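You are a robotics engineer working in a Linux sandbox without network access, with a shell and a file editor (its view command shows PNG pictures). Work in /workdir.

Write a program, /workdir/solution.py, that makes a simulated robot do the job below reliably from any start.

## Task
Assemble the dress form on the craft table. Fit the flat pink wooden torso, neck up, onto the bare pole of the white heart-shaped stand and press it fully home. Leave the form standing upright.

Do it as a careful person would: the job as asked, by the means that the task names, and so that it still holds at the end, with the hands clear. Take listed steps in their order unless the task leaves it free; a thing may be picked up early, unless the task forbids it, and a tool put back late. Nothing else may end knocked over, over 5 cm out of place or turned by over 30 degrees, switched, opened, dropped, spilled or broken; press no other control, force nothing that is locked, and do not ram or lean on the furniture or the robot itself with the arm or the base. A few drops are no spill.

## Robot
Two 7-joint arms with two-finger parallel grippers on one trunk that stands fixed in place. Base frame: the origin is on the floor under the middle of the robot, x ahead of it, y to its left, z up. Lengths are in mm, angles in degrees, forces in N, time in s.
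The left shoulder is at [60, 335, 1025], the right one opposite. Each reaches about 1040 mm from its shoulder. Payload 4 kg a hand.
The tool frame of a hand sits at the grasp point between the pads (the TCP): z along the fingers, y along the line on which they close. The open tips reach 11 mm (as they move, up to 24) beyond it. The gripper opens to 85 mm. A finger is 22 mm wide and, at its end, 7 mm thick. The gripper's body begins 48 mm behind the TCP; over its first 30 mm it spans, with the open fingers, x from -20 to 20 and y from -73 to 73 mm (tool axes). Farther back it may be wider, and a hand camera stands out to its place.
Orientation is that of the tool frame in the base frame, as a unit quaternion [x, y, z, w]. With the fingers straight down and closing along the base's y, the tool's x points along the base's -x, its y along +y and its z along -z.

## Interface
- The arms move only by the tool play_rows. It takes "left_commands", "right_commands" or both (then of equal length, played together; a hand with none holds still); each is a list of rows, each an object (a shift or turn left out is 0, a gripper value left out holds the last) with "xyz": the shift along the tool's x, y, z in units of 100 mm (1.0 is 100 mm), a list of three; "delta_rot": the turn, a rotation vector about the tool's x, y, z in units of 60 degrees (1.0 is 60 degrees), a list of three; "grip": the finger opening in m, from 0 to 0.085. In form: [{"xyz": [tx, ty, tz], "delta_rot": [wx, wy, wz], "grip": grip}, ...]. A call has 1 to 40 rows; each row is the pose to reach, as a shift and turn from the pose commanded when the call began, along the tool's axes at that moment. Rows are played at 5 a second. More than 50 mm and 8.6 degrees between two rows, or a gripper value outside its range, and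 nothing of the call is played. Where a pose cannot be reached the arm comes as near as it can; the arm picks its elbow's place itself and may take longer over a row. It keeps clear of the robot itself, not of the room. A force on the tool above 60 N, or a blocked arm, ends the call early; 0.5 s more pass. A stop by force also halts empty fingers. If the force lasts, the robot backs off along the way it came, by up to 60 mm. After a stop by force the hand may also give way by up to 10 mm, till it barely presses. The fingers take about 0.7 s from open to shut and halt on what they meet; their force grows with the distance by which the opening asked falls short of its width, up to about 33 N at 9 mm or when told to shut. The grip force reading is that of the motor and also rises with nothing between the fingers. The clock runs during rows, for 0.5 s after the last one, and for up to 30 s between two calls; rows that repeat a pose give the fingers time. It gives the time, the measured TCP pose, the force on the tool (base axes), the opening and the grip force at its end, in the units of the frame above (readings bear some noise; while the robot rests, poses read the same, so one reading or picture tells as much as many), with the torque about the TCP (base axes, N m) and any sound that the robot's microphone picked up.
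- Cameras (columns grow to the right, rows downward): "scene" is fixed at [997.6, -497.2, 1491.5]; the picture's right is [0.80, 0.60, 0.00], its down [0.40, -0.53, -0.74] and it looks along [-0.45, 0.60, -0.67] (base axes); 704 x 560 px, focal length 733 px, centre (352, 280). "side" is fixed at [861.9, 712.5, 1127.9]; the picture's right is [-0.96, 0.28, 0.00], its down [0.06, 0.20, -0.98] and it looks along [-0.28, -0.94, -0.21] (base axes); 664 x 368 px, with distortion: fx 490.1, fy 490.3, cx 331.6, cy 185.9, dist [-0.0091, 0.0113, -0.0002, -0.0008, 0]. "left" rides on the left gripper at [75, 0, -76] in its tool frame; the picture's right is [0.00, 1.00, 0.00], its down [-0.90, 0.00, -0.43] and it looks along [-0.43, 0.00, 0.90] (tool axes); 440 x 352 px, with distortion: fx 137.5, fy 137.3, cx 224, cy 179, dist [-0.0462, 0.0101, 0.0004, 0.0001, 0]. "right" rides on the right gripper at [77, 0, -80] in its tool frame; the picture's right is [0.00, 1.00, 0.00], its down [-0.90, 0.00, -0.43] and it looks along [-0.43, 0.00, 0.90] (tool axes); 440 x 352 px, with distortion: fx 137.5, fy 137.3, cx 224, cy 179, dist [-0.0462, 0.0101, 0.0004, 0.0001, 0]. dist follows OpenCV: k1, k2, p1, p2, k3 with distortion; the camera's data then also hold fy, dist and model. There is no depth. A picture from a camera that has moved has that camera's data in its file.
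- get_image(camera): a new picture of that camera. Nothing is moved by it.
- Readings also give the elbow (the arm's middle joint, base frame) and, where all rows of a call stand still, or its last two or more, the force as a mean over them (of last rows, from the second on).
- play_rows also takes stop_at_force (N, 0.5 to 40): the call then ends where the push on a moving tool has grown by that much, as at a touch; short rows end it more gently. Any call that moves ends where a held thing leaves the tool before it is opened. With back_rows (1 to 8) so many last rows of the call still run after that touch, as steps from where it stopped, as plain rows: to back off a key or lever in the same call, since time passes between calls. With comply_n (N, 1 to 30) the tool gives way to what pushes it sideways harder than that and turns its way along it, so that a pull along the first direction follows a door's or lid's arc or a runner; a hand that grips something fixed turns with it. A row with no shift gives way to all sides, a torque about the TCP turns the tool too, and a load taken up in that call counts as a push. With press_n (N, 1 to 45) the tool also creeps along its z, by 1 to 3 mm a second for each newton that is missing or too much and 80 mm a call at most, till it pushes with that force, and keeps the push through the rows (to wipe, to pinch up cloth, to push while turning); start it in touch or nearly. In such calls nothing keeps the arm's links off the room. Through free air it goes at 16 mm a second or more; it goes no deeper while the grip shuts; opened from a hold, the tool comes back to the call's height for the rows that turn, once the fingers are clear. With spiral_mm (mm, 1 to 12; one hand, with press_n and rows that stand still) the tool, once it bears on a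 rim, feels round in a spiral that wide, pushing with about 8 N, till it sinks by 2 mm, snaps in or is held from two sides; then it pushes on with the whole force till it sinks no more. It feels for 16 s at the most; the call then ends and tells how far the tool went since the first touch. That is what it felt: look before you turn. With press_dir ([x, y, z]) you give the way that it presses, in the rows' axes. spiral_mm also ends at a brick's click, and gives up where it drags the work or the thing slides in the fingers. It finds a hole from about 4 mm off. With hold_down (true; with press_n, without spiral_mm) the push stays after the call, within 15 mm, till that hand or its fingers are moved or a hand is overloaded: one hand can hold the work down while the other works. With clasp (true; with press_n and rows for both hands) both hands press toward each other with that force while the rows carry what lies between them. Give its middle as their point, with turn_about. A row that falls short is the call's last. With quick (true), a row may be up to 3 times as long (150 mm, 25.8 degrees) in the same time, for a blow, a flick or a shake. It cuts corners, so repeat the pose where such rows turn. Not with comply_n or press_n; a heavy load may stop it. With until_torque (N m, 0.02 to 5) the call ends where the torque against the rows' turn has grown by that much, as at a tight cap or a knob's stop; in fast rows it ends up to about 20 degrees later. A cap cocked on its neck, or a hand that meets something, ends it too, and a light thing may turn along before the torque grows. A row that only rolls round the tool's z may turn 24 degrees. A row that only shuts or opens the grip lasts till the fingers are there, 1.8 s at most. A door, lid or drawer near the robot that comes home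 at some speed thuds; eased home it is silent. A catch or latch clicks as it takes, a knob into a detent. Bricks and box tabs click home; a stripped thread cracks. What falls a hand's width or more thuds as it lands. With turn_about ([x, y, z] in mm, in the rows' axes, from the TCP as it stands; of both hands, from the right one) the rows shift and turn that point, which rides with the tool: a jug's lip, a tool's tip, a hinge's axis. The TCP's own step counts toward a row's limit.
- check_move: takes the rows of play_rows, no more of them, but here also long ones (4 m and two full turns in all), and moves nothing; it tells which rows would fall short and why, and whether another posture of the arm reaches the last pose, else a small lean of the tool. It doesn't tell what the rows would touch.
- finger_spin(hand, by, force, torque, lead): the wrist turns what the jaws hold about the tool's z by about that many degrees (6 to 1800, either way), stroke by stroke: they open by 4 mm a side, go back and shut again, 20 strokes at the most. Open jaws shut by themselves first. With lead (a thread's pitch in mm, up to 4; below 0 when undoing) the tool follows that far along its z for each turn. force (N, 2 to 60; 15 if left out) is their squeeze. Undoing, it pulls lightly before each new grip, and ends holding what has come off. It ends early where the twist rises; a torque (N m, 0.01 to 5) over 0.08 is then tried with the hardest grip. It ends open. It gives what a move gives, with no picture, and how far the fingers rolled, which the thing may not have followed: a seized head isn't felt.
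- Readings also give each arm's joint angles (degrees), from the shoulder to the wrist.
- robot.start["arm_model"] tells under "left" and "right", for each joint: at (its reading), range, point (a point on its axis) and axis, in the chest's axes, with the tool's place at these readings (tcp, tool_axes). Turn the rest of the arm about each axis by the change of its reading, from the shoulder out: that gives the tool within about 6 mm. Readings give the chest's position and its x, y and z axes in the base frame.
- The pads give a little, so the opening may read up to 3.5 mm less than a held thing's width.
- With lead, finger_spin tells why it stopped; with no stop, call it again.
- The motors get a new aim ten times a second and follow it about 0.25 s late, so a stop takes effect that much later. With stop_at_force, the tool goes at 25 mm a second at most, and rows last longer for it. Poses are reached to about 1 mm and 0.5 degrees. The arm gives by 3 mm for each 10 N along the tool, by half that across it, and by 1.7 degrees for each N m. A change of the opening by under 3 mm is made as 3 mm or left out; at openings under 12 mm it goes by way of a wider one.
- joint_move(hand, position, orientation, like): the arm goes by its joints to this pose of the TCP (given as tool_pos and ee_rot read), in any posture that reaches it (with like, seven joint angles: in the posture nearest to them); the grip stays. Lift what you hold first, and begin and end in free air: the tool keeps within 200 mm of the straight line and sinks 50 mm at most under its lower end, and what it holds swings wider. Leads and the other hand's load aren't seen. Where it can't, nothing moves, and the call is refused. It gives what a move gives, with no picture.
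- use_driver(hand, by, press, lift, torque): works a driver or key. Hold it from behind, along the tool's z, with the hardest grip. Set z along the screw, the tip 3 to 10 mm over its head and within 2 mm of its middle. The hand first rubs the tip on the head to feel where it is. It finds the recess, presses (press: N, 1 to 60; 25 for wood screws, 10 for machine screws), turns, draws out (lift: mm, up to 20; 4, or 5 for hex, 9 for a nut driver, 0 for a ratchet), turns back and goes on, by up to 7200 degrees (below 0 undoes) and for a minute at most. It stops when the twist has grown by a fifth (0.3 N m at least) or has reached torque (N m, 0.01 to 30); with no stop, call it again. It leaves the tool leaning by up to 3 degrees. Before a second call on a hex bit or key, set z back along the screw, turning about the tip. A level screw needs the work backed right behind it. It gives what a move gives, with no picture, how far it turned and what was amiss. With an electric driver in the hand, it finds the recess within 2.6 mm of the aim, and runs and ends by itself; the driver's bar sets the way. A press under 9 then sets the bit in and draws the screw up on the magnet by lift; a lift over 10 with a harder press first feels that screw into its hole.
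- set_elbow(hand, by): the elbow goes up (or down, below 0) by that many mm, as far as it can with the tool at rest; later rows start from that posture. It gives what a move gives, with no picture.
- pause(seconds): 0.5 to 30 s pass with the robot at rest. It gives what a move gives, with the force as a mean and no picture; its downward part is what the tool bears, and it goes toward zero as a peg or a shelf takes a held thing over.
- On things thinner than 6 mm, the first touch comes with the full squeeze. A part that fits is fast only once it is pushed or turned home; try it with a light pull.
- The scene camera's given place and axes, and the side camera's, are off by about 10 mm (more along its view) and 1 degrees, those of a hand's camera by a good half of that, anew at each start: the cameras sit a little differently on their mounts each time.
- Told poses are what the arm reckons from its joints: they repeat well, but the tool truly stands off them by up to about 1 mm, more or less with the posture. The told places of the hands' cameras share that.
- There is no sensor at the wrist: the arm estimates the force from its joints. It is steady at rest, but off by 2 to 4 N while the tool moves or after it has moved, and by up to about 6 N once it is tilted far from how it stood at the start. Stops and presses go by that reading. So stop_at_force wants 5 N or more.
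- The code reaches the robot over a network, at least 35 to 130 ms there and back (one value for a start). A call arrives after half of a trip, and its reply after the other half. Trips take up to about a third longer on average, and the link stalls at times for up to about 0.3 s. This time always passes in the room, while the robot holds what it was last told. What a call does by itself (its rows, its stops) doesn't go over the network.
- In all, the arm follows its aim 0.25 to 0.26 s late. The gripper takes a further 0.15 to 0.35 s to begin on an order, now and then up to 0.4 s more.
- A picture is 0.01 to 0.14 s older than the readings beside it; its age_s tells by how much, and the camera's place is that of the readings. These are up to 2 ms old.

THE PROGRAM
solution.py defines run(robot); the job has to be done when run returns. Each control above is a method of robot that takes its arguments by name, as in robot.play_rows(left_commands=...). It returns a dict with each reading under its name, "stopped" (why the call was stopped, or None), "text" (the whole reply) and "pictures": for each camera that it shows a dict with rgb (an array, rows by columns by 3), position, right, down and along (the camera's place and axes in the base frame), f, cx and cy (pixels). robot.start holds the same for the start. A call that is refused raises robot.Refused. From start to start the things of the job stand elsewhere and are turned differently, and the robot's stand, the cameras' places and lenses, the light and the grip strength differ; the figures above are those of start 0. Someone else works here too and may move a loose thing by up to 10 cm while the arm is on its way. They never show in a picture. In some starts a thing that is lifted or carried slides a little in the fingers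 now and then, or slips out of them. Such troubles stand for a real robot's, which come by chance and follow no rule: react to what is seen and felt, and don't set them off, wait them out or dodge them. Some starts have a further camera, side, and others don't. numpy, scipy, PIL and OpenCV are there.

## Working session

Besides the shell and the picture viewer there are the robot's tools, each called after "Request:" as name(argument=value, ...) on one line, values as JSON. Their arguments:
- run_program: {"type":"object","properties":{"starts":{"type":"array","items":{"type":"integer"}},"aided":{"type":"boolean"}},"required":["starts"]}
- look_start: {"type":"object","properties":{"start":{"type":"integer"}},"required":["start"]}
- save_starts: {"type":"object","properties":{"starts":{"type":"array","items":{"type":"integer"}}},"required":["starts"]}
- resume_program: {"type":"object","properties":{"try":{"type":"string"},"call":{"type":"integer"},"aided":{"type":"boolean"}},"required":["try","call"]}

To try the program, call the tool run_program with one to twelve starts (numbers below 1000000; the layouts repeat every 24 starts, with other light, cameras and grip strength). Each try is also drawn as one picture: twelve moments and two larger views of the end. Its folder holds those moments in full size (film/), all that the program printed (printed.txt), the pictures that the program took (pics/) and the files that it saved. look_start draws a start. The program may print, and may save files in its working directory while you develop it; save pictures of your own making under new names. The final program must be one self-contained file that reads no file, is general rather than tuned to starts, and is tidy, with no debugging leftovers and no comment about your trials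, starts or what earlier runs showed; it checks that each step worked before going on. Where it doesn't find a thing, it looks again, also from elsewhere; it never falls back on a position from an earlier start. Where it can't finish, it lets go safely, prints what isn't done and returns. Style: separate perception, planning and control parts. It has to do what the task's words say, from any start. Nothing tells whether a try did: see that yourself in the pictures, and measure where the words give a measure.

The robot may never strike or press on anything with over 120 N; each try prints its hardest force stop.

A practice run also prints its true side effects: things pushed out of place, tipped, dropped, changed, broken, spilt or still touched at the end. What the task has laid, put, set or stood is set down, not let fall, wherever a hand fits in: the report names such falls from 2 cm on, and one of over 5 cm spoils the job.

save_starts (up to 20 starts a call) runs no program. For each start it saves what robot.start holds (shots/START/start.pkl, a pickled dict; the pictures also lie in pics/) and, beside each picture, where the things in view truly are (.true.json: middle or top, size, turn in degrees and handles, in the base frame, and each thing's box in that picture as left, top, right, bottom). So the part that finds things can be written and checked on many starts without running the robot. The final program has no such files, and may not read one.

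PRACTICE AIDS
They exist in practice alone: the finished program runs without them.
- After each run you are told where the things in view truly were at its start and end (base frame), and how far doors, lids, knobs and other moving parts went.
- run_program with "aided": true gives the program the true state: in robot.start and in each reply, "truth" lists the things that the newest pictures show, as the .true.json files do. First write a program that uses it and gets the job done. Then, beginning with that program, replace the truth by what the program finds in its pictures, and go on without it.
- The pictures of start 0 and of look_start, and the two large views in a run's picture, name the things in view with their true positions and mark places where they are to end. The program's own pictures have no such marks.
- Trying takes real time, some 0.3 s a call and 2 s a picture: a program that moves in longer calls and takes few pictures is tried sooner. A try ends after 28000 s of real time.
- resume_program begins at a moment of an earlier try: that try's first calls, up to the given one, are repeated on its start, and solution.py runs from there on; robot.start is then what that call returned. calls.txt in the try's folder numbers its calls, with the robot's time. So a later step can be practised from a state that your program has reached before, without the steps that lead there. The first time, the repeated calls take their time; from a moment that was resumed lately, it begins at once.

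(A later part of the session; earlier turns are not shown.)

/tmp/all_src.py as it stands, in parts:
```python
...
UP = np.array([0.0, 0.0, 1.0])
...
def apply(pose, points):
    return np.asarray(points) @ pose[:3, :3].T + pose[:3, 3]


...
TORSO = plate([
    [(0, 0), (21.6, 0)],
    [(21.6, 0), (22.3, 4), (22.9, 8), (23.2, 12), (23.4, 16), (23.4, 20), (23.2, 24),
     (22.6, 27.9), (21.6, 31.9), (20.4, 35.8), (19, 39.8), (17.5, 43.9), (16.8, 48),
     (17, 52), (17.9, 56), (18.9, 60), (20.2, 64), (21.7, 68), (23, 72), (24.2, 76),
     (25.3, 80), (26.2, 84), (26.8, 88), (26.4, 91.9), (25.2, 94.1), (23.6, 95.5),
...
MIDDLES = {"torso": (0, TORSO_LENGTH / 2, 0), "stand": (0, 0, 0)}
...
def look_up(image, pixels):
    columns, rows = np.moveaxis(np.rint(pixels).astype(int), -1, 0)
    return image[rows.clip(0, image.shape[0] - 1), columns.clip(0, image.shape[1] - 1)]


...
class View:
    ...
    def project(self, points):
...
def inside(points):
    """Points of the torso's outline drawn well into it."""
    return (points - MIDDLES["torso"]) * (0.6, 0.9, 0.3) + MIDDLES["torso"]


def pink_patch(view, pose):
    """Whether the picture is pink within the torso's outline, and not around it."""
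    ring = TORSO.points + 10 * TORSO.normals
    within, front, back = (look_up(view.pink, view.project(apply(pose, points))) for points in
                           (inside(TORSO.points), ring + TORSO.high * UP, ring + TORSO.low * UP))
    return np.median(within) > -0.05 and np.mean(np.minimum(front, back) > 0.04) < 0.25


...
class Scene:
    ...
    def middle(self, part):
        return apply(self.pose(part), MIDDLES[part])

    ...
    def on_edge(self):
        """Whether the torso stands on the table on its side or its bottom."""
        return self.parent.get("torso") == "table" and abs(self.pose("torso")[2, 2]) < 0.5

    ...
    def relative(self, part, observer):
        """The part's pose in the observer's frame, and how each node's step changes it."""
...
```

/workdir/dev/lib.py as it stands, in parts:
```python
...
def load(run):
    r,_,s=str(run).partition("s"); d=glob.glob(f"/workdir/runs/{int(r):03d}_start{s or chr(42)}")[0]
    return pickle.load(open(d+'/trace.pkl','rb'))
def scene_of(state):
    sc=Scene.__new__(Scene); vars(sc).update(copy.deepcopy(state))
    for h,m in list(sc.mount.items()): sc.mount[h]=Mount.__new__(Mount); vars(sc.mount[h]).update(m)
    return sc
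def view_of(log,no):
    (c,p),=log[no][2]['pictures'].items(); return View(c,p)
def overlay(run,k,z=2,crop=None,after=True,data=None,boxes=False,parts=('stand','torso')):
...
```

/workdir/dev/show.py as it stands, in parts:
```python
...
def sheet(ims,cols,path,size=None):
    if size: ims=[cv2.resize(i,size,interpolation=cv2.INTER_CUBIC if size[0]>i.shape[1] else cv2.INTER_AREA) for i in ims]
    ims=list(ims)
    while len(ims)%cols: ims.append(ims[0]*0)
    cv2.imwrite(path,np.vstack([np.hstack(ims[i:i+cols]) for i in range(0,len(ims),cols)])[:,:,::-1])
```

```bash
cd /workdir && cat dev/x_drop.py dev/trace.py dev/lib.py dev/ed.py dev/sm.py; ls runs | tail -20
```

```text
# ======================= practice only: let the torso fall near the pole, once
import os
_thread = Job.thread
def _dropping(s, heading):
    if not getattr(s, 'dropped', False):
        rig, holder = s.rig, s.rig.holder()
        n = int(os.getcwd().split('start')[-1])
        rng = np.random.default_rng(n); off = np.round([rng.uniform(-70, 15), rng.uniform(-45, 45), 0])
        s.watch(); s.dropped = True
        print('Setback: EXPERIMENT drop', off)
        rig.move(holder, s.over_pole(heading, 25, apply(turn(z=heading), off)), 6)
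        hold, rig.hold = rig.hold, None
        rig.grip(holder, 40)
        rig.hold = hold
        rig.grip(holder, 0)
    return _thread(s, heading)
Job.thread = _dropping


# ======================= development tracing (not part of the final program)
import pickle, time, traceback
_run = run
np.set_printoptions(precision=2, suppress=True, linewidth=220)
class _Tap:
    def __init__(s, r):
        s._r = r; s.start = r.start; s.Refused = r.Refused; s.log = [('start', {}, r.start)]; s.t = 0; s.n = 0
    def __getattr__(s, name):
        f = getattr(s._r, name)
        def call(**kw):
            try: rep = f(**kw)
            except s.Refused as e:
                print('      REFUSED', name, e); s.log.append((name, kw, str(e))); raise
            s.log.append((name, kw, rep)); s.n += 1; s.t = rep.get('t', s.t)
            if name == 'check_move':
                if 'fall short' in rep['text']: print('      check:', rep['text'][:230].replace('\n', ' '))
            elif name != 'get_image':
                h = kw.get('hand') or ('left' if 'left_commands' in kw else 'right')
                print('   #%d t%.1f %s %s x%d' % (s.n, s.t, name[:5], h, len(kw.get(h + '_commands', []))), rep[h + '_tool_pos'], 'F', rep[h + '_wrist_force'], 'gap', rep[h + '_finger_gap'], rep[h + '_finger_force'], 'q', np.round(rep[h + '_joint angles']).astype(int).tolist(), rep.get('heard') or '', (rep['stopped'] or '')[:90])
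            for t in rep.get('truth', []) if name == 'get_image' else []:
                if t['name'][:6] in ('heart-', 'pink t'): print('        truth', t['name'][:5], t.get('centre'), t.get('yaw'), t.get('tilt'))
            return rep
        return call
_fits = []
def _plain(s): return {**vars(s), 'mount': {h: vars(m) for h, m in s.mount.items()}}
def _wrap():
    fit = Scene.fit
    def traced(s, view, part, *a, **k):
        before = s.pose(part); snap = copy.deepcopy(s)
        r = fit(s, view, part, *a, **k); T = s.pose(part)
        if not hasattr(view, 'no'): view.no = len(_T.log) - 1 - [n == 'get_image' and kw['camera'] == view.hand for n, kw, _ in _T.log[::-1]].index(True)
        _fits.append((view.no, view.hand, part, r, _plain(snap), _plain(copy.deepcopy(s))))
        if r is not None: print('      fit %d #%d %s %s %.2f' % (len(_fits) - 1, view.no, view.hand, part, r), apply(T, MIDDLES[part]), 'yaw %.1f' % bearing(T[:, 0]), 'moved', to_step(inverse(before) @ T), s.parent[part], 'table %.1f' % s.pose('table')[2, 3])
        return r
    Scene.fit = traced
    for name in [n for n in vars(Job) if callable(getattr(Job, n)) and n not in ('__init__', 'pole_top', 'hole_offset', 'over_pole', 'grasp', 'torso_middle', 'tap', 'hover', 'look', 'watch', 'advance', 'assemble', 'close_on')]:
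        def mk(f, name):
            def g(s, *a, **k):
                print('>>', name, [x for x in a if isinstance(x, (str, float, int))], 't%.1f' % _T.t)
                try: r = f(s, *a, **k)
                except Setback as e: print('<< SETBACK', name, e); raise
                return r
            return g
        setattr(Job, name, mk(getattr(Job, name), name))
    push = Rig.push
    def tpush(s, *a, **k):
        push(s, *a, **k); sc = s.scene
        if s.hold: print('        hole-pole', sc.pose('torso')[:3, 3] - apply(sc.pose('stand'), POLE_TOP * UP), 'tilt %.1f' % angle_between(sc.pose('torso')[:3, 1], UP))
    Rig.push = tpush
    watch = Job.watch
    def twatch(s):
        watch(s); g = inverse(s.scene.local['torso']); o = s.hole_offset()
        print('      WATCH off', o, 'in torso xz', (o @ s.scene.pose('torso')[:3, :3])[[0, 2]], 'grasp', g[:2, 3], 'dip %.1f' % np.degrees(np.arcsin(-g[1, 2])))
    Job.watch = twatch
    tap = Job.tap
    def ttap(s, h, o):
        r = tap(s, h, o)
        if not r: print('      MISS', s.hole_offset(), 'aimed', o)
        return r
    Job.tap = ttap
    global spot
    sp = spot
    def spot(*a, **k):
        r = sp(*a, **k); v = a[0]
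        print('      spot', v.hand, a[2], [(*np.round(apply(T, MIDDLES[a[2]])[:2]).tolist(), round(float(np.median(look_up(v.pink, v.project(apply(inverse(a[1]) @ shift(z=a[3]) @ T, inside(TORSO.points)))))), 2)) for T in r]); return r
def run(robot):
    global _T
    import sys; out = sys.stdout; sys.stdout = open('trace.txt', 'w')
    _T = _Tap(robot); _wrap()
    try: _run(_T)
    except Exception: traceback.print_exc(file=__import__('sys').stdout)
    finally:
        pickle.dump((_T.log, _fits), open('trace.pkl', 'wb'))
        print('END t', _T.t, 'calls', _T.n)
        sys.stdout.close(); sys.stdout = out; L = open('trace.txt').read().splitlines()
        print('\n'.join([l for l in L if l.startswith(('Setback', 'Not done', 'The dress', 'Traceback')) or 'Error' in l][-8:]), 'misses', sum('MISS' in l for l in L))
import sys,glob,pickle,time
src=''.join(open(f).read() for f in sorted(glob.glob('/workdir/src/[a-e]_*.py')))
exec(compile(src,'/tmp/all_src.py','exec')); open('/tmp/all_src.py','w').write(src)
from show import sheet
np.set_printoptions(precision=2,suppress=True,linewidth=200)
def draw(sc,view,parts=('stand','torso'),boxes=False,k=3):
    im=cv2.resize(view.rgb.astype('u1'),None,fx=k,fy=k,interpolation=cv2.INTER_CUBIC)
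    def P(uv): return tuple(np.rint(((uv+.5)*k-.5)*16).astype(int).tolist())
    for part in parts:
        if not sc.knows(part): continue
        pose=inverse(sc.camera(view))@sc.pose(part)
        e=visible_edges(view,part,pose,sc.screens(view,part))
        for uv,g in zip(view.project(apply(pose,e.points)),e.group):
            cv2.circle(im,P(uv),14,[(0,255,0),(255,255,0),(0,255,255),(255,0,255),(0,0,255),(0,0,255)][g],-1,cv2.LINE_AA,4)
    if boxes:
        for T,B in sc.screens(view,'torso'):
            for b in B+[[2],[-2]]:
                c=np.array(list(itertools.product(*b.T)))
                for i in range(8):
                    for j in (1,2,4):
                        if not i&j:
                            q=apply(T,np.linspace(c[i],c[i|j],12)); q=q[view.shows(q,-30)]
                            uv=view.project(q)
                            for a,bb in zip(uv,uv[1:]): cv2.line(im,P(a),P(bb),(0,200,255),1,cv2.LINE_AA,4)
    return im
def load(run):
    r,_,s=str(run).partition("s"); d=glob.glob(f"/workdir/runs/{int(r):03d}_start{s or chr(42)}")[0]
    return pickle.load(open(d+'/trace.pkl','rb'))
def scene_of(state):
    sc=Scene.__new__(Scene); vars(sc).update(copy.deepcopy(state))
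    for h,m in list(sc.mount.items()): sc.mount[h]=Mount.__new__(Mount); vars(sc.mount[h]).update(m)
    return sc
def view_of(log,no):
    (c,p),=log[no][2]['pictures'].items(); return View(c,p)
def overlay(run,k,z=2,crop=None,after=True,data=None,boxes=False,parts=('stand','torso')):
    log,fits=data or load(run); no,cam,part,r,a,b=fits[k]
    sc=scene_of(b if after else a); v=view_of(log,no)
    im=draw(sc,v,k=z,boxes=boxes,parts=parts)
    if crop is not None:
        c=v.project(apply(inverse(sc.camera(v))@sc.pose(crop[0]),crop[1])); w,h=crop[2:]
        im=cv2.getRectSubPix(im,(w,h),tuple(((c+.5)*z).round()-.5))
    cv2.putText(im,f'{run}/{k} #{no} {cam} {part} {r and round(r,2)}',(5,18),0,.55,(255,255,255),2)
    return im
def sub(path, old, new):
    s=open(path).read(); assert s.count(old)==1,(path,old[:60],s.count(old)); open(path,'w').write(s.replace(old,new))
def between(path, a, b, new):
    s=open(path).read(); i=s.index(a); j=s.index(b,i); open(path,'w').write(s[:i]+new+s[j:])
A,B,C,D,T=['/workdir/src/%s.py'%n for n in ('a_geometry','b_perception','c_planning','d_control','e_task')]
import sys,glob,re
def summ(d):
    L=open((glob.glob(d+'/trace.txt')+[d+'/printed.txt'])[0]).read().splitlines()
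    miss=sum('MISS' in l for l in L); jm=sum(' joint ' in l[:25] for l in L); chk=sum('check:' in l for l in L)
    w=[l for l in L if 'WATCH' in l]
    print(d.split('/')[-1],'miss',miss,'jm',jm,'chk',chk,L[-1] if L else '', '|', w[-1].strip()[6:] if w else '')
    for l in L:
        if any(k in l for k in('Setback:','Not done','Error','REFUSED','thud','press_neck','>> relay','>> put_back','>> seek')): print('     ',l.strip()[:170])
a=int(sys.argv[1]); b=int(sys.argv[2]) if len(sys.argv)>2 else 999
for d in sorted(glob.glob('/workdir/runs/*')):
    if a<=int(d.split('/')[-1][:3])<=b: summ(d)
035_start0
035_start10
035_start12
035_start14
035_start6
035_start7
035_start8
035_start9
036_start15
036_start21
036_start3
036_start6
037_start1
037_start11
037_start13
037_start17
037_start18
037_start4
037_start7
037_start8
```

```bash
cd /workdir && ls runs/037_start17 runs/037_start17/film && for s in 17 7 13 4; do echo == $s; grep -nE ">> |Setback|truth pink|truth heart" runs/037_start$s/trace.txt | awk 'NR>12' | cut -c1-150 | uniq -f1 | tail -28; done; cat dev/show.py
```

```text
runs/037_start17:
calls.txt
film
film.png
pics
printed.txt
solution.py
trace.pkl
trace.txt

runs/037_start17/film:
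00_0s.png
01_25s.png
02_44s.png
03_68s.png
04_92s.png
05_113s.png
06_144s.png
07_171s.png
08_216s.png
09_270s.png
10_320s.png
11_380s.png
== 17
668:        truth heart [840.0, 0.0, 812.0] 127.0 0
669:        truth pink  [713.0, 69.0, 766.0] 0.0 90
679:        truth heart [840.0, 0.0, 812.0] 127.0 0
680:        truth pink  [713.0, 69.0, 766.0] 0.0 90
690:        truth heart [840.0, 0.0, 812.0] 127.0 0
691:        truth pink  [713.0, 69.0, 766.0] 0.0 90
702:Setback: cannot find the stand
703:>> fetch [] t347.0
704:>> survey [] t347.0
706:        truth heart [840.0, 0.0, 812.0] 127.0 0
707:        truth pink  [713.0, 69.0, 766.0] 0.0 90
717:        truth heart [840.0, 0.0, 812.0] 127.0 0
718:        truth pink  [713.0, 69.0, 766.0] 0.0 90
728:        truth heart [840.0, 0.0, 812.0] 127.0 0
729:        truth pink  [713.0, 69.0, 766.0] 0.0 90
738:        truth heart [840.0, 0.0, 812.0] 127.0 0
739:        truth pink  [713.0, 69.0, 766.0] 0.0 90
749:        truth heart [840.0, 0.0, 812.0] 127.0 0
750:        truth pink  [713.0, 69.0, 766.0] 0.0 90
760:        truth heart [840.0, 0.0, 812.0] 127.0 0
761:        truth pink  [713.0, 69.0, 766.0] 0.0 90
771:        truth heart [840.0, 0.0, 812.0] 127.0 0
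772:        truth pink  [713.0, 69.0, 766.0] 0.0 90
782:        truth heart [840.0, 0.0, 812.0] 127.0 0
783:        truth pink  [713.0, 69.0, 766.0] 0.0 90
794:Setback: cannot find the stand
795:>> let_go [] t374.8
796:>> withdraw [] t374.8
== 7
437:>> step_aside ['left'] t241.6
443:        truth heart [745.0, -108.0, 812.0] -142.0 0
444:        truth pink  [746.0, -108.0, 948.0] -142.0 0
447:>> thread [np.float64(38.10482078553902)] t262.4
448:        truth heart [745.0, -108.0, 812.0] -142.0 0
449:        truth pink  [746.0, -108.0, 948.0] -142.0 0
450:        truth heart [745.0, -108.0, 812.0] -142.0 0
451:        truth pink  [746.0, -108.0, 948.0] -142.0 0
458:        truth heart [745.0, -108.0, 812.0] -142.0 0
459:        truth pink  [746.0, -108.0, 929.0] -142.0 0
460:        truth heart [745.0, -108.0, 812.0] -142.0 0
461:        truth pink  [746.0, -108.0, 929.0] -142.0 0
475:        truth heart [745.0, -108.0, 812.0] -142.0 0
476:        truth pink  [746.0, -109.0, 927.0] -142.0 0
477:        truth heart [745.0, -108.0, 812.0] -142.0 0
478:        truth pink  [746.0, -109.0, 927.0] -142.0 0
491:        truth heart [745.0, -108.0, 812.0] -142.0 0
492:        truth pink  [746.0, -109.0, 913.0] -142.0 0
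493:        truth heart [745.0, -108.0, 812.0] -142.0 0
494:        truth pink  [746.0, -109.0, 913.0] -142.0 0
500:>> press ['right', 20.0] t275.8
507:>> inspect [] t286.8
508:        truth heart [743.0, -108.0, 812.0] -142.0 0
509:        truth pink  [744.0, -110.0, 909.0] -142.0 0
512:        truth heart [743.0, -108.0, 812.0] -142.0 0
513:        truth pink  [744.0, -110.0, 909.0] -142.0 0
516:>> let_go [] t286.8
517:>> withdraw [] t286.8
== 13
109:>> nudge [] t76.3
112:Setback: the torso is out of reach
113:>> fetch [] t76.3
114:>> survey [] t76.3
116:        truth heart [782.0, 27.0, 812.0] -98.0 0
117:        truth pink  [813.0, 32.0, 775.0] -135.0 90
121:        truth heart [782.0, 27.0, 812.0] -98.0 0
122:        truth pink  [813.0, 32.0, 775.0] -135.0 90
125:>> nudge [] t80.3
128:Setback: the torso is out of reach
129:>> fetch [] t80.3
130:>> survey [] t80.3
132:        truth heart [782.0, 27.0, 812.0] -98.0 0
133:        truth pink  [813.0, 32.0, 775.0] -135.0 90
137:        truth heart [782.0, 27.0, 812.0] -98.0 0
138:        truth pink  [813.0, 32.0, 775.0] -135.0 90
141:>> nudge [] t84.1
144:Setback: the torso is out of reach
145:>> fetch [] t84.1
146:>> survey [] t84.1
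148:        truth heart [782.0, 27.0, 812.0] -98.0 0
149:        truth pink  [813.0, 32.0, 775.0] -135.0 90
153:        truth heart [782.0, 27.0, 812.0] -98.0 0
154:        truth pink  [813.0, 32.0, 775.0] -135.0 90
157:>> nudge [] t88.0
160:Setback: the torso is out of reach
161:>> let_go [] t88.0
162:>> withdraw [] t88.0
== 4
243:        truth heart [917.0, -35.0, 812.0] -124.0 0
244:        truth pink  [979.0, -22.0, 790.0] 11.0 95
263:        truth heart [917.0, -35.0, 812.0] -124.0 0
264:        truth pink  [979.0, -22.0, 790.0] 11.0 95
283:        truth heart [917.0, -35.0, 812.0] -124.0 0
284:        truth pink  [979.0, -22.0, 790.0] 11.0 95
306:        truth heart [917.0, -35.0, 812.0] -124.0 0
307:        truth pink  [979.0, -22.0, 790.0] 11.0 95
325:>> nudge [] t105.0
328:Setback: the torso is out of reach
329:>> fetch [] t105.0
330:>> survey [] t105.0
332:        truth heart [917.0, -35.0, 812.0] -124.0 0
333:        truth pink  [979.0, -22.0, 790.0] 11.0 95
352:        truth heart [917.0, -35.0, 812.0] -124.0 0
353:        truth pink  [979.0, -22.0, 790.0] 11.0 95
356:>> nudge [] t111.2
359:Setback: the torso is out of reach
360:>> fetch [] t111.2
361:>> survey [] t111.2
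363:        truth heart [917.0, -35.0, 812.0] -124.0 0
364:        truth pink  [979.0, -22.0, 790.0] 11.0 95
383:        truth heart [917.0, -35.0, 812.0] -124.0 0
384:        truth pink  [979.0, -22.0, 790.0] 11.0 95
387:>> nudge [] t114.6
390:Setback: the torso is out of reach
391:>> let_go [] t114.6
392:>> withdraw [] t114.6
import pickle,sys,cv2,numpy as np
def pics(run):
    log=pickle.load(open(run+'/log.pkl','rb'))
    return [(n,c,p,r) for n,r in log for c,p in r.get('pictures',{}).items()]
def sheet(ims,cols,path,size=None):
    if size: ims=[cv2.resize(i,size,interpolation=cv2.INTER_CUBIC if size[0]>i.shape[1] else cv2.INTER_AREA) for i in ims]
    ims=list(ims)
    while len(ims)%cols: ims.append(ims[0]*0)
    cv2.imwrite(path,np.vstack([np.hstack(ims[i:i+cols]) for i in range(0,len(ims),cols)])[:,:,::-1])
```

View /workdir/start0/pics/000_scene.png

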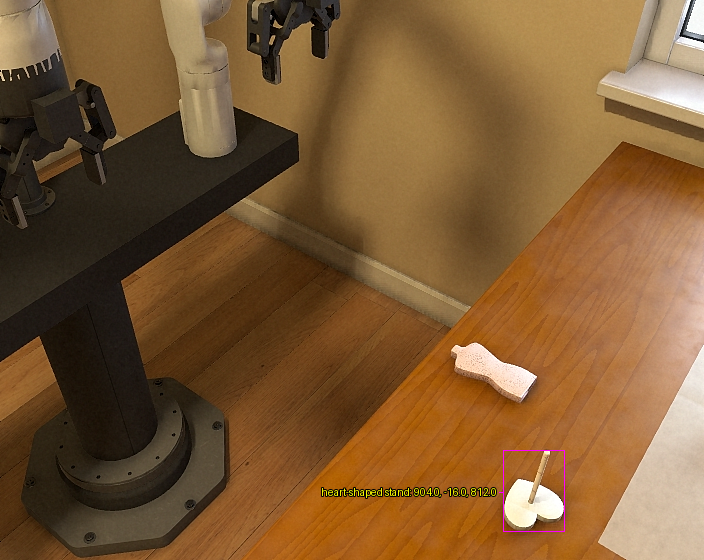

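View /workdir/runs/037_start17/film.png

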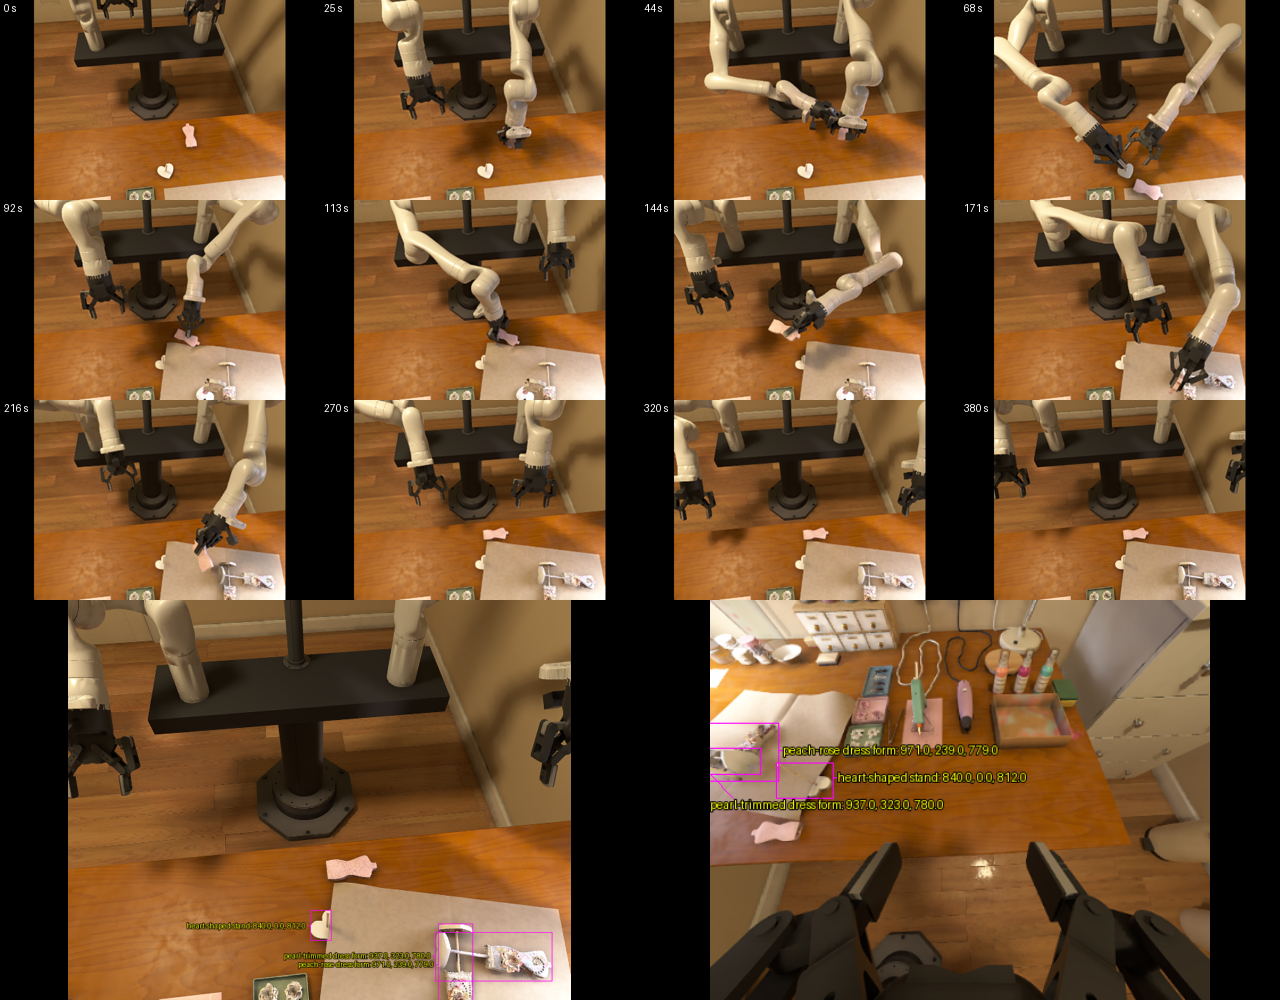

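```bash
cd /workdir && grep -nE ">> |Setback|truth pink|truth heart|#[0-9]+ t" runs/037_start17/trace.txt | cut -c1-170 | sed -n 60,135p; cat runs/037_start17/printed.txt | tail -20
```

```text
97:>> survey [] t68.4
98:   #48 t71.1 play_ right x10 [725.9, -178.9, 1030.7] F [-1.3, -0.2, -0.8] gap 85.2 0.0 q [-18, 54, -79, 71, -106, -72, -48]  
99:        truth heart [873.0, 5.0, 812.0] 103.0 0
100:        truth pink  [952.0, 83.0, 766.0] -28.0 90
104:   #51 t74.4 play_ left x9 [624.5, 188.9, 950.4] F [-1.6, 1.5, 0.4] gap 85.2 0.0 q [2, 25, -22, 117, -71, -18, 65]  
105:        truth heart [873.0, 5.0, 812.0] 103.0 0
106:        truth pink  [952.0, 83.0, 766.0] -28.0 90
109:>> nudge [] t74.4
110:>> step_aside ['right'] t74.4
111:>> look_closer ['left', 85.0] t74.4
112:   #54 t78.2 play_ left x9 [888.4, 101.4, 956.0] F [-0.9, -1.2, -0.4] gap 85.2 0.1 q [17, 52, 4, 70, -81, 3, 79]  
113:        truth heart [873.0, 5.0, 812.0] 103.0 0
114:        truth pink  [952.0, 83.0, 766.0] -28.0 90
117:   #56 t80.4 play_ left x2 [888.7, 101.9, 955.5] F [-1.3, 0.3, -0.3] gap 0.0 22.0 q [17, 52, 3, 70, -81, 2, 80]  
118:   #58 t82.4 play_ left x6 [937.9, 88.4, 819.2] F [-1.9, 0.9, -0.4] gap 0.0 21.8 q [8, 72, -20, 56, -58, -10, 75]  
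119:   #59 t86.1 play_ left x15 [939.1, 87.6, 795.1] F [-1.8, -0.9, 1.6] gap 0.0 21.5 q [5, 76, -26, 55, -49, -13, 71]  stopped in row 15 (left hand): the force on the to
120:   #60 t92.5 play_ left x29 [723.8, 122.5, 794.1] F [3.5, -0.9, 10.2] gap 0.0 17.1 q [-9, 67, -42, 108, -19, -52, 48]  
121:   #61 t94.7 play_ left x8 [720.8, 122.7, 866.0] F [-2.2, -0.4, 1.7] gap 0.0 21.6 q [-10, 56, -43, 109, -28, -44, 50]  
122:   #63 t96.7 play_ left x7 [557.6, 146.5, 949.4] F [-1.1, 0.3, 0.7] gap 85.2 0.0 q [-6, 26, -45, 125, -72, -33, 63]  
123:        truth heart [840.0, 1.0, 812.0] 127.0 0
124:        truth pink  [735.0, 118.0, 766.0] -36.0 90
130:>> fetch [] t96.7
131:>> survey [] t96.7
132:   #66 t100.0 play_ left x3 [623.5, 189.1, 949.7] F [-2.2, 0.2, 0.5] gap 85.2 0.2 q [-10, 29, -40, 117, -74, -27, 72]  
133:        truth heart [840.0, 1.0, 812.0] 127.0 0
134:        truth pink  [735.0, 118.0, 766.0] -36.0 90
137:   #69 t101.2 play_ right x2 [725.2, -178.6, 1030.2] F [-1.7, -0.2, -1.0] gap 85.2 0.0 q [-18, 54, -79, 71, -106, -72, -48]  
138:        truth heart [840.0, 1.0, 812.0] 127.0 0
139:        truth pink  [735.0, 118.0, 766.0] -36.0 90
142:>> pick ['right'] t101.2
143:>> step_aside ['left'] t101.2
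144:   #72 t103.7 play_ left x7 [556.2, 346.6, 949.2] F [-2.8, 0.4, 1.8] gap 85.2 0.1 q [-40, 21, -46, 131, -48, -19, 54]  
145:   #74 t106.3 play_ right x10 [692.9, 63.7, 890.9] F [-1.6, -1.0, 0.8] gap 64.4 0.0 q [14, 74, -79, 38, -110, -82, 4]  
146:        truth heart [840.0, 1.0, 812.0] 127.0 0
147:        truth pink  [735.0, 118.0, 766.0] -36.0 90
149:   #77 t107.7 play_ right x3 [705.3, 77.8, 825.2] F [-0.6, -0.5, 0.7] gap 64.4 0.1 q [16, 79, -77, 36, -108, -76, 4]  
150:        truth heart [840.0, 1.0, 812.0] 127.0 0
151:        truth pink  [735.0, 118.0, 766.0] -36.0 90
153:   #79 t108.9 play_ right x3 [708.3, 83.0, 799.1] F [-1.5, -0.6, 0.8] gap 64.4 0.0 q [16, 81, -76, 35, -107, -75, 5]  
154:   #80 t111.7 play_ right x11 [709.9, 85.2, 780.5] F [-2.6, -1.6, 5.8] gap 64.8 0.9 q [17, 83, -76, 34, -107, -73, 5]  
155:   #81 t112.7 play_ right x2 [710.0, 86.1, 783.8] F [-1.5, -0.5, 0.4] gap 64.4 0.0 q [17, 83, -76, 34, -107, -74, 5]  
156:   #82 t114.6 play_ right x2 [710.0, 86.2, 784.3] F [-2.0, 0.0, 0.0] gap 47.6 26.5 q [17, 82, -76, 34, -107, -74, 5]  
157:   #83 t116.1 play_ right x5 [710.1, 86.7, 813.9] F [-1.2, 0.5, -0.8] gap 47.6 26.2 q [18, 80, -76, 32, -108, -76, 6]  
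158:>> pass_over [] t116.1
159:>> step_aside ['left'] t116.1
160:   #85 t117.5 play_ left x2 [557.5, 347.5, 949.3] F [-1.9, 1.2, 1.6] gap 85.2 0.1 q [-39, 21, -44, 131, -50, -18, 55]  
161:   #87 t120.1 play_ right x10 [751.1, -96.3, 871.6] F [-1.9, -0.8, 0.7] gap 47.6 26.7 q [-2, 76, -82, 40, -111, -82, 22]  
162:        truth heart [840.0, 1.0, 812.0] 127.0 0
163:        truth pink  [772.0, -62.0, 854.0] -31.0 90
166:   #90 t124.5 play_ left x18 [635.5, 202.0, 931.2] F [-2.4, -0.2, -1.1] gap 48.4 0.0 q [-48, 82, -89, 126, -38, -49, -28]  
167:   #91 t128.7 play_ left x18 [714.6, 51.6, 914.1] F [-1.7, -1.3, -3.3] gap 48.4 0.0 q [-34, 118, -103, 98, -51, -18, -92]  
168:   #92 t129.8 play_ left x3 [721.2, 38.3, 913.1] F [-2.9, -1.5, -1.0] gap 48.4 0.1 q [-32, 118, -103, 95, -58, -14, -94]  
169:        truth heart [840.0, 1.0, 812.0] 127.0 0
170:        truth pink  [772.0, -62.0, 853.0] -31.0 90
172:   #95 t131.2 play_ left x3 [727.4, 29.4, 853.9] F [-3.0, -3.5, -1.5] gap 48.4 0.1 q [-32, 117, -92, 89, -62, -2, -91]  
173:   #96 t133.8 play_ left x10 [778.4, -46.1, 853.6] F [-5.1, -2.4, -2.1] gap 48.4 0.1 q [-19, 113, -94, 75, -64, 2, -93]  
174:   #97 t135.6 play_ left x2 [778.2, -46.2, 853.9] F [-3.6, -1.8, -1.0] gap 12.0 27.3 q [-19, 114, -94, 75, -64, 3, -92]  
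175:   #98 t137.1 play_ right x2 [751.0, -96.6, 871.3] F [-1.1, -0.8, 1.3] gap 85.2 0.1 q [-3, 76, -82, 41, -111, -82, 22]  
176:   #99 t138.9 play_ right x6 [741.6, -112.8, 938.9] F [-0.2, -0.3, 0.5] gap 85.2 0.0 q [-3, 71, -84, 39, -113, -87, 23]  
177:        truth heart [840.0, 1.0, 812.0] 127.0 0
178:        truth pink  [772.0, -62.0, 853.0] -31.0 90
181:>> fit_torso [] t138.9
182:>> present [] t138.9
183:>> step_aside ['right'] t138.9
184:   #102 t141.9 play_ right x11 [697.2, -296.1, 1028.7] F [-1.4, -0.2, -0.4] gap 85.2 0.1 q [-35, 51, -83, 82, -108, -68, -46]  
185:   #103 t144.5 play_ left x10 [777.7, -46.2, 963.3] F [-1.6, -1.9, -2.2] gap 12.0 27.4 q [-18, 110, -107, 80, -61, -13, -96]  
186:   #105 t148.9 play_ left x18 [969.8, 147.6, 963.7] F [-2.5, -2.9, -0.3] gap 12.0 26.3 q [-6, 71, -23, 33, -42, 35, -104]  
187:   #107 t153.2 play_ right x18 [791.6, -115.0, 986.8] F [-3.0, 0.2, -0.8] gap 85.2 0.1 q [-25, 71, -88, 79, -88, -46, 63]  
188:   #108 t156.9 play_ right x16 [870.0, 31.2, 954.2] F [-3.0, 0.0, 0.3] gap 85.2 0.1 q [-11, 88, -90, 60, -88, -21, 175]  
189:        truth heart [840.0, 0.0, 812.0] 127.0 0
190:        truth pink  [972.0, 147.0, 946.0] -42.0 0
196:>> seek_stand ['right'] t156.9
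197:   #111 t160.8 play_ right x8 [752.4, 146.1, 1030.2] F [-3.6, 0.8, -0.5] gap 85.2 0.2 q [22, 68, -82, 46, -75, -72, 126]  
198:        truth heart [840.0, 0.0, 812.0] 127.0 0
199:        truth pink  [972.0, 147.0, 946.0] -42.0 0
205:   #114 t163.7 play_ right x5 [750.7, 38.4, 1029.2] F [-4.0, 1.4, 0.2] gap 85.2 0.1 q [5, 66, -86, 65, -75, -73, 118]  
Setback: cannot find the stand
Setback: cannot find the stand
Setback: cannot find the stand
Setback: cannot find the stand
Setback: cannot find the stand
Setback: cannot find the stand
Setback: cannot find the stand
Not done: the torso is not pressed home on the stand's pole. misses 0
```

```bash
cd /workdir && grep -nE ">> nudge" -A16 runs/037_start7/trace.txt | grep -E "nudge|#[0-9]+ t|truth" | cut -c1-150 | head -30; echo; for f in runs/03[0-7]_start*/trace.txt; do grep -E "^   #[0-9]+ t.* x[0-9]+ .*gap 0.0" $f | awk -v f=$f '{ if ($0 ~ /F \[[-0-9.]+, [-0-9.]+, (9|10|11)\./) print f, $0}' | cut -c1-140; done | head -20; ls shots | head -40; python - <<'E'
import json,glob
d=json.load(open(sorted(glob.glob('/workdir/shots/0/pics/*side.true.json')+glob.glob('/workdir/shots/0/*side.true.json'))[0]))
print(json.dumps(d)[:2500])
E
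```

```text
285:>> nudge [] t120.7
288-   #91 t126.4 play_ left x14 [881.6, -35.6, 955.6] F [0.8, -2.4, -0.2] gap 85.1 0.0 q [25, 57, 2, 58, -8, 7, 7]  
289-        truth heart [901.0, -124.0, 812.0] -141.0 0
290-        truth pink  [936.0, -69.0, 771.0] -60.0 94
293-   #93 t128.6 play_ left x2 [881.9, -35.3, 956.4] F [0.4, -3.2, 0.0] gap 0.0 23.7 q [24, 57, 1, 58, -8, 7, 7]  
294-   #95 t130.5 play_ left x6 [923.9, -61.9, 820.4] F [-0.3, -1.8, 0.3] gap 0.0 24.1 q [25, 76, 2, 42, -8, 5, 7]  
295-   #96 t133.7 play_ left x15 [925.0, -62.2, 799.8] F [0.3, -1.8, 2.4] gap 0.0 24.0 q [25, 78, 1, 41, -8, 3, 7]  stopped in row 13 (left hand): the
296-   #97 t138.8 play_ left x22 [766.4, -59.9, 799.0] F [4.3, -2.2, 9.7] gap 0.0 24.1 q [32, 62, 2, 85, -12, -27, 5]  
297-   #98 t141.0 play_ left x8 [760.9, -59.1, 867.4] F [0.4, -2.3, -0.1] gap 0.0 24.0 q [33, 54, 4, 87, -13, -19, 6]  
298-   #100 t143.1 play_ left x7 [604.4, -16.1, 949.9] F [0.8, -1.9, 1.0] gap 85.1 0.1 q [68, 35, 41, 104, -32, 6, 3]  
299-        truth heart [743.0, -123.0, 812.0] -139.0 0
300-        truth pink  [774.0, -67.0, 771.0] -57.0 94
319:>> nudge [] t149.9
321-   #109 t153.1 play_ right x6 [703.0, -298.9, 1031.9] F [-0.9, -0.5, -1.4] gap 85.1 0.0 q [33, 32, 50, 83, -38, 48, -154]  
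323-   #111 t155.6 play_ left x9 [720.2, -36.3, 956.2] F [0.1, -0.8, -0.1] gap 85.1 0.0 q [25, 41, -5, 95, -8, -13, 11]  
324-        truth heart [743.0, -123.0, 812.0] -139.0 0
325-        truth pink  [774.0, -67.0, 771.0] -57.0 94
328-   #113 t157.8 play_ left x2 [720.2, -35.9, 956.1] F [0.3, -0.8, 0.0] gap 0.0 16.6 q [25, 41, -6, 95, -8, -14, 11]  
329-   #115 t159.8 play_ left x6 [763.5, -58.8, 819.4] F [0.1, -1.5, 1.5] gap 0.0 16.1 q [24, 60, -8, 86, -7, -23, 12]  
330-   #116 t163.1 play_ left x15 [764.0, -60.5, 799.6] F [-1.5, -1.6, 2.0] gap 0.0 16.3 q [24, 62, -8, 85, -6, -26, 12]  stopped in row 13 (left hand
331-   #117 t167.1 play_ left x17 [766.9, 67.2, 793.8] F [-0.5, -1.6, 9.4] gap 0.0 19.7 q [6, 61, -15, 96, 12, -32, 9]  
332-   #118 t169.3 play_ left x8 [764.5, 66.7, 864.8] F [0.6, -1.4, -0.7] gap 0.0 16.5 q [6, 52, -16, 96, 12, -24, 8]  
333-   #120 t171.5 play_ left x7 [601.4, 91.4, 950.6] F [0.7, -1.7, 0.3] gap 85.1 0.1 q [54, 26, 31, 115, -30, -2, 10]  
334-        truth heart [745.0, -108.0, 812.0] -142.0 0
335-        truth pink  [774.0, 51.0, 766.0] -77.0 90

runs/033_start1000/trace.txt    #17 t83.3 play_ right x8 [756.5, -245.6, 793.4] F [2.1, 0.1, 11.2] gap 0.0 12.9 q [-34, 85, -68, 106, -22, -
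runs/034_start4/trace.txt    #78 t113.3 play_ right x17 [817.6, -122.8, 793.3] F [0.6, 2.7, 9.8] gap 0.0 16.0 q [5, 62, -8, 89, 19, -29, -3]
runs/035_start14/trace.txt    #89 t130.6 play_ left x12 [825.5, 62.2, 794.4] F [3.1, -3.0, 9.3] gap 0.0 12.9 q [7, 65, -17, 84, 1, -26, 17] 
runs/035_start14/trace.txt    #196 t262.0 play_ left x21 [824.5, 124.0, 794.4] F [2.1, -2.8, 9.3] gap 0.0 12.8 q [-9, 68, -33, 86, -2, -24, 
runs/035_start8/trace.txt    #74 t113.1 play_ right x16 [783.8, -186.8, 793.4] F [1.3, 3.6, 10.6] gap 0.0 21.2 q [-32, 78, -55, 86, 49, -3, 
runs/035_start9/trace.txt    #53 t73.3 play_ left x10 [771.4, 63.2, 793.4] F [2.8, -1.3, 9.1] gap 0.0 27.1 q [3, 64, -28, 95, -15, -37, 36] 
runs/036_start21/trace.txt    #79 t124.9 play_ left x16 [773.8, 1.7, 794.1] F [-0.6, -1.9, 9.8] gap 0.0 19.2 q [26, 62, -5, 89, -23, -32, 18
runs/036_start3/trace.txt    #74 t110.1 play_ left x14 [832.0, 123.8, 792.9] F [2.0, 1.3, 9.0] gap 0.0 18.3 q [7, 64, -14, 87, -10, -30, 21]
runs/037_start1/trace.txt    #62 t89.5 play_ left x8 [823.7, 65.3, 793.6] F [1.3, -0.8, 9.6] gap 0.0 29.0 q [-1, 70, -36, 84, -20, -31, 51] 
runs/037_start17/trace.txt    #60 t92.5 play_ left x29 [723.8, 122.5, 794.1] F [3.5, -0.9, 10.2] gap 0.0 17.1 q [-9, 67, -42, 108, -19, -52,
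runs/037_start7/trace.txt    #97 t138.8 play_ left x22 [766.4, -59.9, 799.0] F [4.3, -2.2, 9.7] gap 0.0 24.1 q [32, 62, 2, 85, -12, -27, 5] 
runs/037_start7/trace.txt    #117 t167.1 play_ left x17 [766.9, 67.2, 793.8] F [-0.5, -1.6, 9.4] gap 0.0 19.7 q [6, 61, -15, 96, 12, -32, 9]
0
1
10
11
12
13
14
15
16
17
18
19
2
20
21
22
23
24
25
26
27
28
29
3
30
31
32
33
34
35
36
37
38
39
4
5
6
7
8
9
{"time_s": 0.0, "things": [{"name": "heart-shaped stand", "centre": [904.0, -16.0, 812.0], "size": [67.0, 57.0, 104.0], "yaw": -126.0, "tilt": 0, "foot_top_z": [760.0, 864.0], "box": [140, 259, 182, 334]}]}
```

```bash
cd /workdir/dev && cat > /tmp/v.py <<'E'
import sys; sys.path.insert(0,'/workdir/dev')
from lib import *
ims=[]
for run,after in (('37s17',54),('37s7',91),('37s13',45),('37s4',45)):
    log,fits=load(run)
    ks=[k for k,f in enumerate(fits) if f[2]=='torso' and f[0]>after and f[3] and f[3]>0.6 and f[5]['parent']['torso']=='table']
    k=ks[0]
    im=overlay(run,k,z=4,crop=('torso',MIDDLES['torso'],500,400),data=(log,fits)); ims.append(im)
sheet(ims,2,'/tmp/a.png')
E
python /tmp/v.py; sed -n 1,5p ../runs/037_start17/calls.txt; sed -n 50,62p ../runs/037_start17/calls.txt
```

```text
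1 0.1 s check_move
2 3.1 s play_rows
3 3.2 s get_image
4 5.2 s check_move
5 7.9 s play_rows
50 71.9 s check_move
51 74.4 s play_rows
52 74.5 s get_image
53 75.8 s check_move
54 78.2 s play_rows
55 78.3 s get_image
56 80.4 s play_rows
57 80.4 s check_move
58 82.4 s play_rows
59 86.1 s play_rows
60 92.5 s play_rows
61 94.7 s play_rows
62 94.7 s check_move
```

View /tmp/a.png

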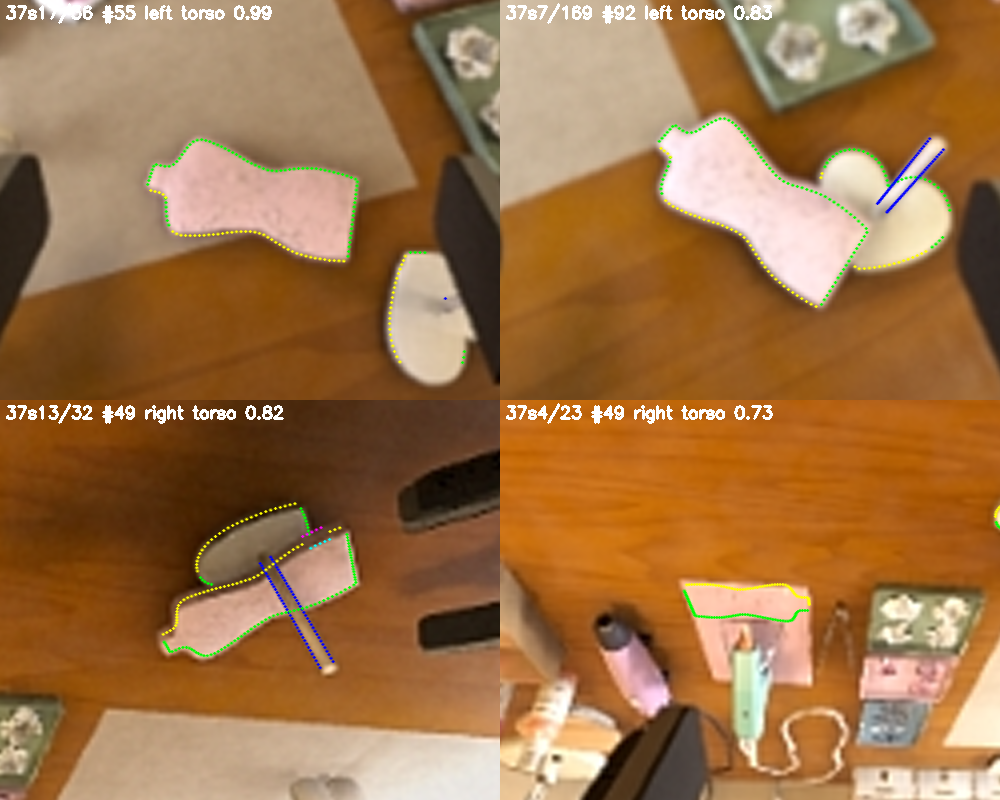

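```bash
cd /workdir/dev && cp -r ../src ../src_v6 && cat > /tmp/pale.py <<'E'
import sys; sys.path.insert(0,'/workdir/dev')
from lib import *
from multiprocessing import Pool
def one(d):
    try: log,fits=pickle.load(open(d+'/trace.pkl','rb'))
    except Exception as e: return []
    out=[]
    for k,(no,cam,part,r,a,b) in enumerate(fits):
        if part!='torso' or not r or r<0.75 or b['parent'].get('torso')!='table' or 'stand' not in b['local']: continue
        try: sc=scene_of(b); v=view_of(log,no)
        except Exception: continue
        if sc.on_edge(): continue
        pose=sc.relative('torso',v.eye)[0]
        if not pink_patch(v,pose): continue
        ring=TORSO.points+8*TORSO.normals
        w,f,bk=(look_up(v.rgb[...,2],v.project(apply(pose,p))) for p in (inside(TORSO.points),ring+6*UP,ring-6*UP))
        free=np.linalg.norm(apply(sc.pose('torso'),ring)-sc.middle('stand'),axis=1)>45
        ratio=np.minimum(f,bk)/np.median(w)
        out.append((d.split('/')[-1],k,no,np.linalg.norm(pose[:3,3]),np.quantile(ratio*free,0.88),np.median(w),*sc.middle('torso')[:2]))
    return out
ds=[d for d in sorted(glob.glob('/workdir/runs/*')) if int(d.split('/')[-1][:3])>=24]
with Pool(6) as p: R=sum(p.map(one,ds),[])
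pickle.dump(R,open('/tmp/pale.pkl','wb'))
q=np.array([r[4] for r in R]); print(len(R),np.quantile(q,[.5,.9,.95,.99]))
for r in sorted(R,key=lambda r:-r[4])[:45]: print(r[0],r[1],r[2],np.round(r[3:],2))
E
time python /tmp/pale.py
```

```text
723 [0.14 0.29 0.4  0.64]
037_start7 167 89 [478.47   0.81 236.5  941.04 -61.77]
037_start17 32 49 [469.08   0.72 181.5  951.24  84.94]
029_start68 29 43 [445.68   0.69 173.   956.82 -25.89]
024_start2 3 6 [477.03   0.69 223.5  770.89 129.95]
037_start17 34 52 [452.63   0.69 174.5  950.72  85.14]
034_start2 3 6 [478.05   0.68 225.5  771.03 129.6 ]
025_start2 3 6 [477.27   0.68 224.5  770.97 129.7 ]
037_start17 36 55 [313.89   0.64 169.   951.42  84.91]
026_start39 3 6 [508.27   0.64 198.   823.18 134.75]
029_start69 3 6 [477.35   0.63 238.   779.73 124.69]
037_start17 45 75 [200.06   0.61 130.5  734.73 119.74]
026_start23 3 6 [522.85   0.6  204.5  775.48 182.65]
037_start17 39 64 [338.74   0.6  126.5  733.96 120.44]
029_start60 3 6 [488.23   0.6  226.5  770.54 134.34]
024_start20 463 725 [ 465.15    0.59  206.    876.43 -136.78]
037_start17 41 67 [327.26   0.58 125.   733.74 120.71]
024_start20 3 6 [476.05   0.57 225.   768.86 133.36]
025_start20 3 6 [475.9    0.57 228.   769.03 133.51]
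031_start1000 3 6 [510.53   0.56 197.5  761.63 182.32]
029_start66 3 6 [487.29   0.55 198.   775.39 129.94]
029_start68 31 49 [306.56   0.54 158.5  960.42 -25.91]
025_start6 296 114 [ 438.53    0.53  154.    928.06 -104.4 ]
037_start7 3 6 [452.2    0.5  203.5  767.63  81.36]
035_start7 3 6 [453.27   0.5  202.   767.95  80.64]
024_start1 3 6 [535.64   0.49 222.5  826.07 178.96]
037_start1 1 3 [533.42   0.48 241.5  820.2  176.76]
034_start1 3 6 [533.74   0.48 219.   826.65 178.56]
029_start68 14 40 [512.23   0.47 161.   956.55 -24.07]
029_start62 3 6 [498.69   0.47 197.5  828.82 131.68]
034_start4 3 6 [508.93   0.46 216.   819.25 132.34]
037_start11 27 73 [ 223.15    0.46   87.5   807.58 -128.28]
037_start4 1 3 [513.15   0.45 216.   831.46 131.58]
034_start5 3 6 [429.57   0.45 141.5  724.44  85.07]
037_start11 1 3 [499.77   0.43 171.   817.69 123.61]
037_start11 29 76 [ 156.8     0.4    84.    807.47 -128.41]
035_start14 183 151 [449.17   0.4  180.   834.16  60.84]
037_start7 186 127 [386.83   0.4  230.   776.31  52.87]
037_start7 190 144 [387.7    0.4  225.   775.97  52.62]
024_start20 521 846 [417.63   0.4  194.   774.73  64.51]
035_start14 159 99 [448.79   0.39 186.   835.96  56.43]
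024_start20 513 828 [415.42   0.39 179.   778.33  61.5 ]
029_start63 3 6 [499.97   0.38 188.5  817.15 130.82]
025_start6 3 6 [484.6    0.38 176.5  779.95 128.84]
033_start1000 26 30 [ 215.48    0.38  126.5   774.19 -240.83]
037_start17 311 235 [360.88   0.37 153.   713.27  70.4 ]
real	0m7.720s
user	0m12.067s
sys	0m2.101s
```

```bash
cd /workdir/dev && ls -d ../src_v6 && cat > /tmp/v.py <<'E'
import sys; sys.path.insert(0,'/workdir/dev')
from lib import *
ims=[]
for run,k in (('37s7',167),('37s17',32),('29s68',29),('24s2',3),('26s39',3),('24s20',463),('29s68',31),('25s6',296),('37s11',27)):
    ims.append(overlay(run,k,z=4,crop=('torso',MIDDLES['torso'],330,260),parts=()))
sheet(ims,3,'/tmp/a.png')
E
python /tmp/v.py
```

```text
../src_v6
```

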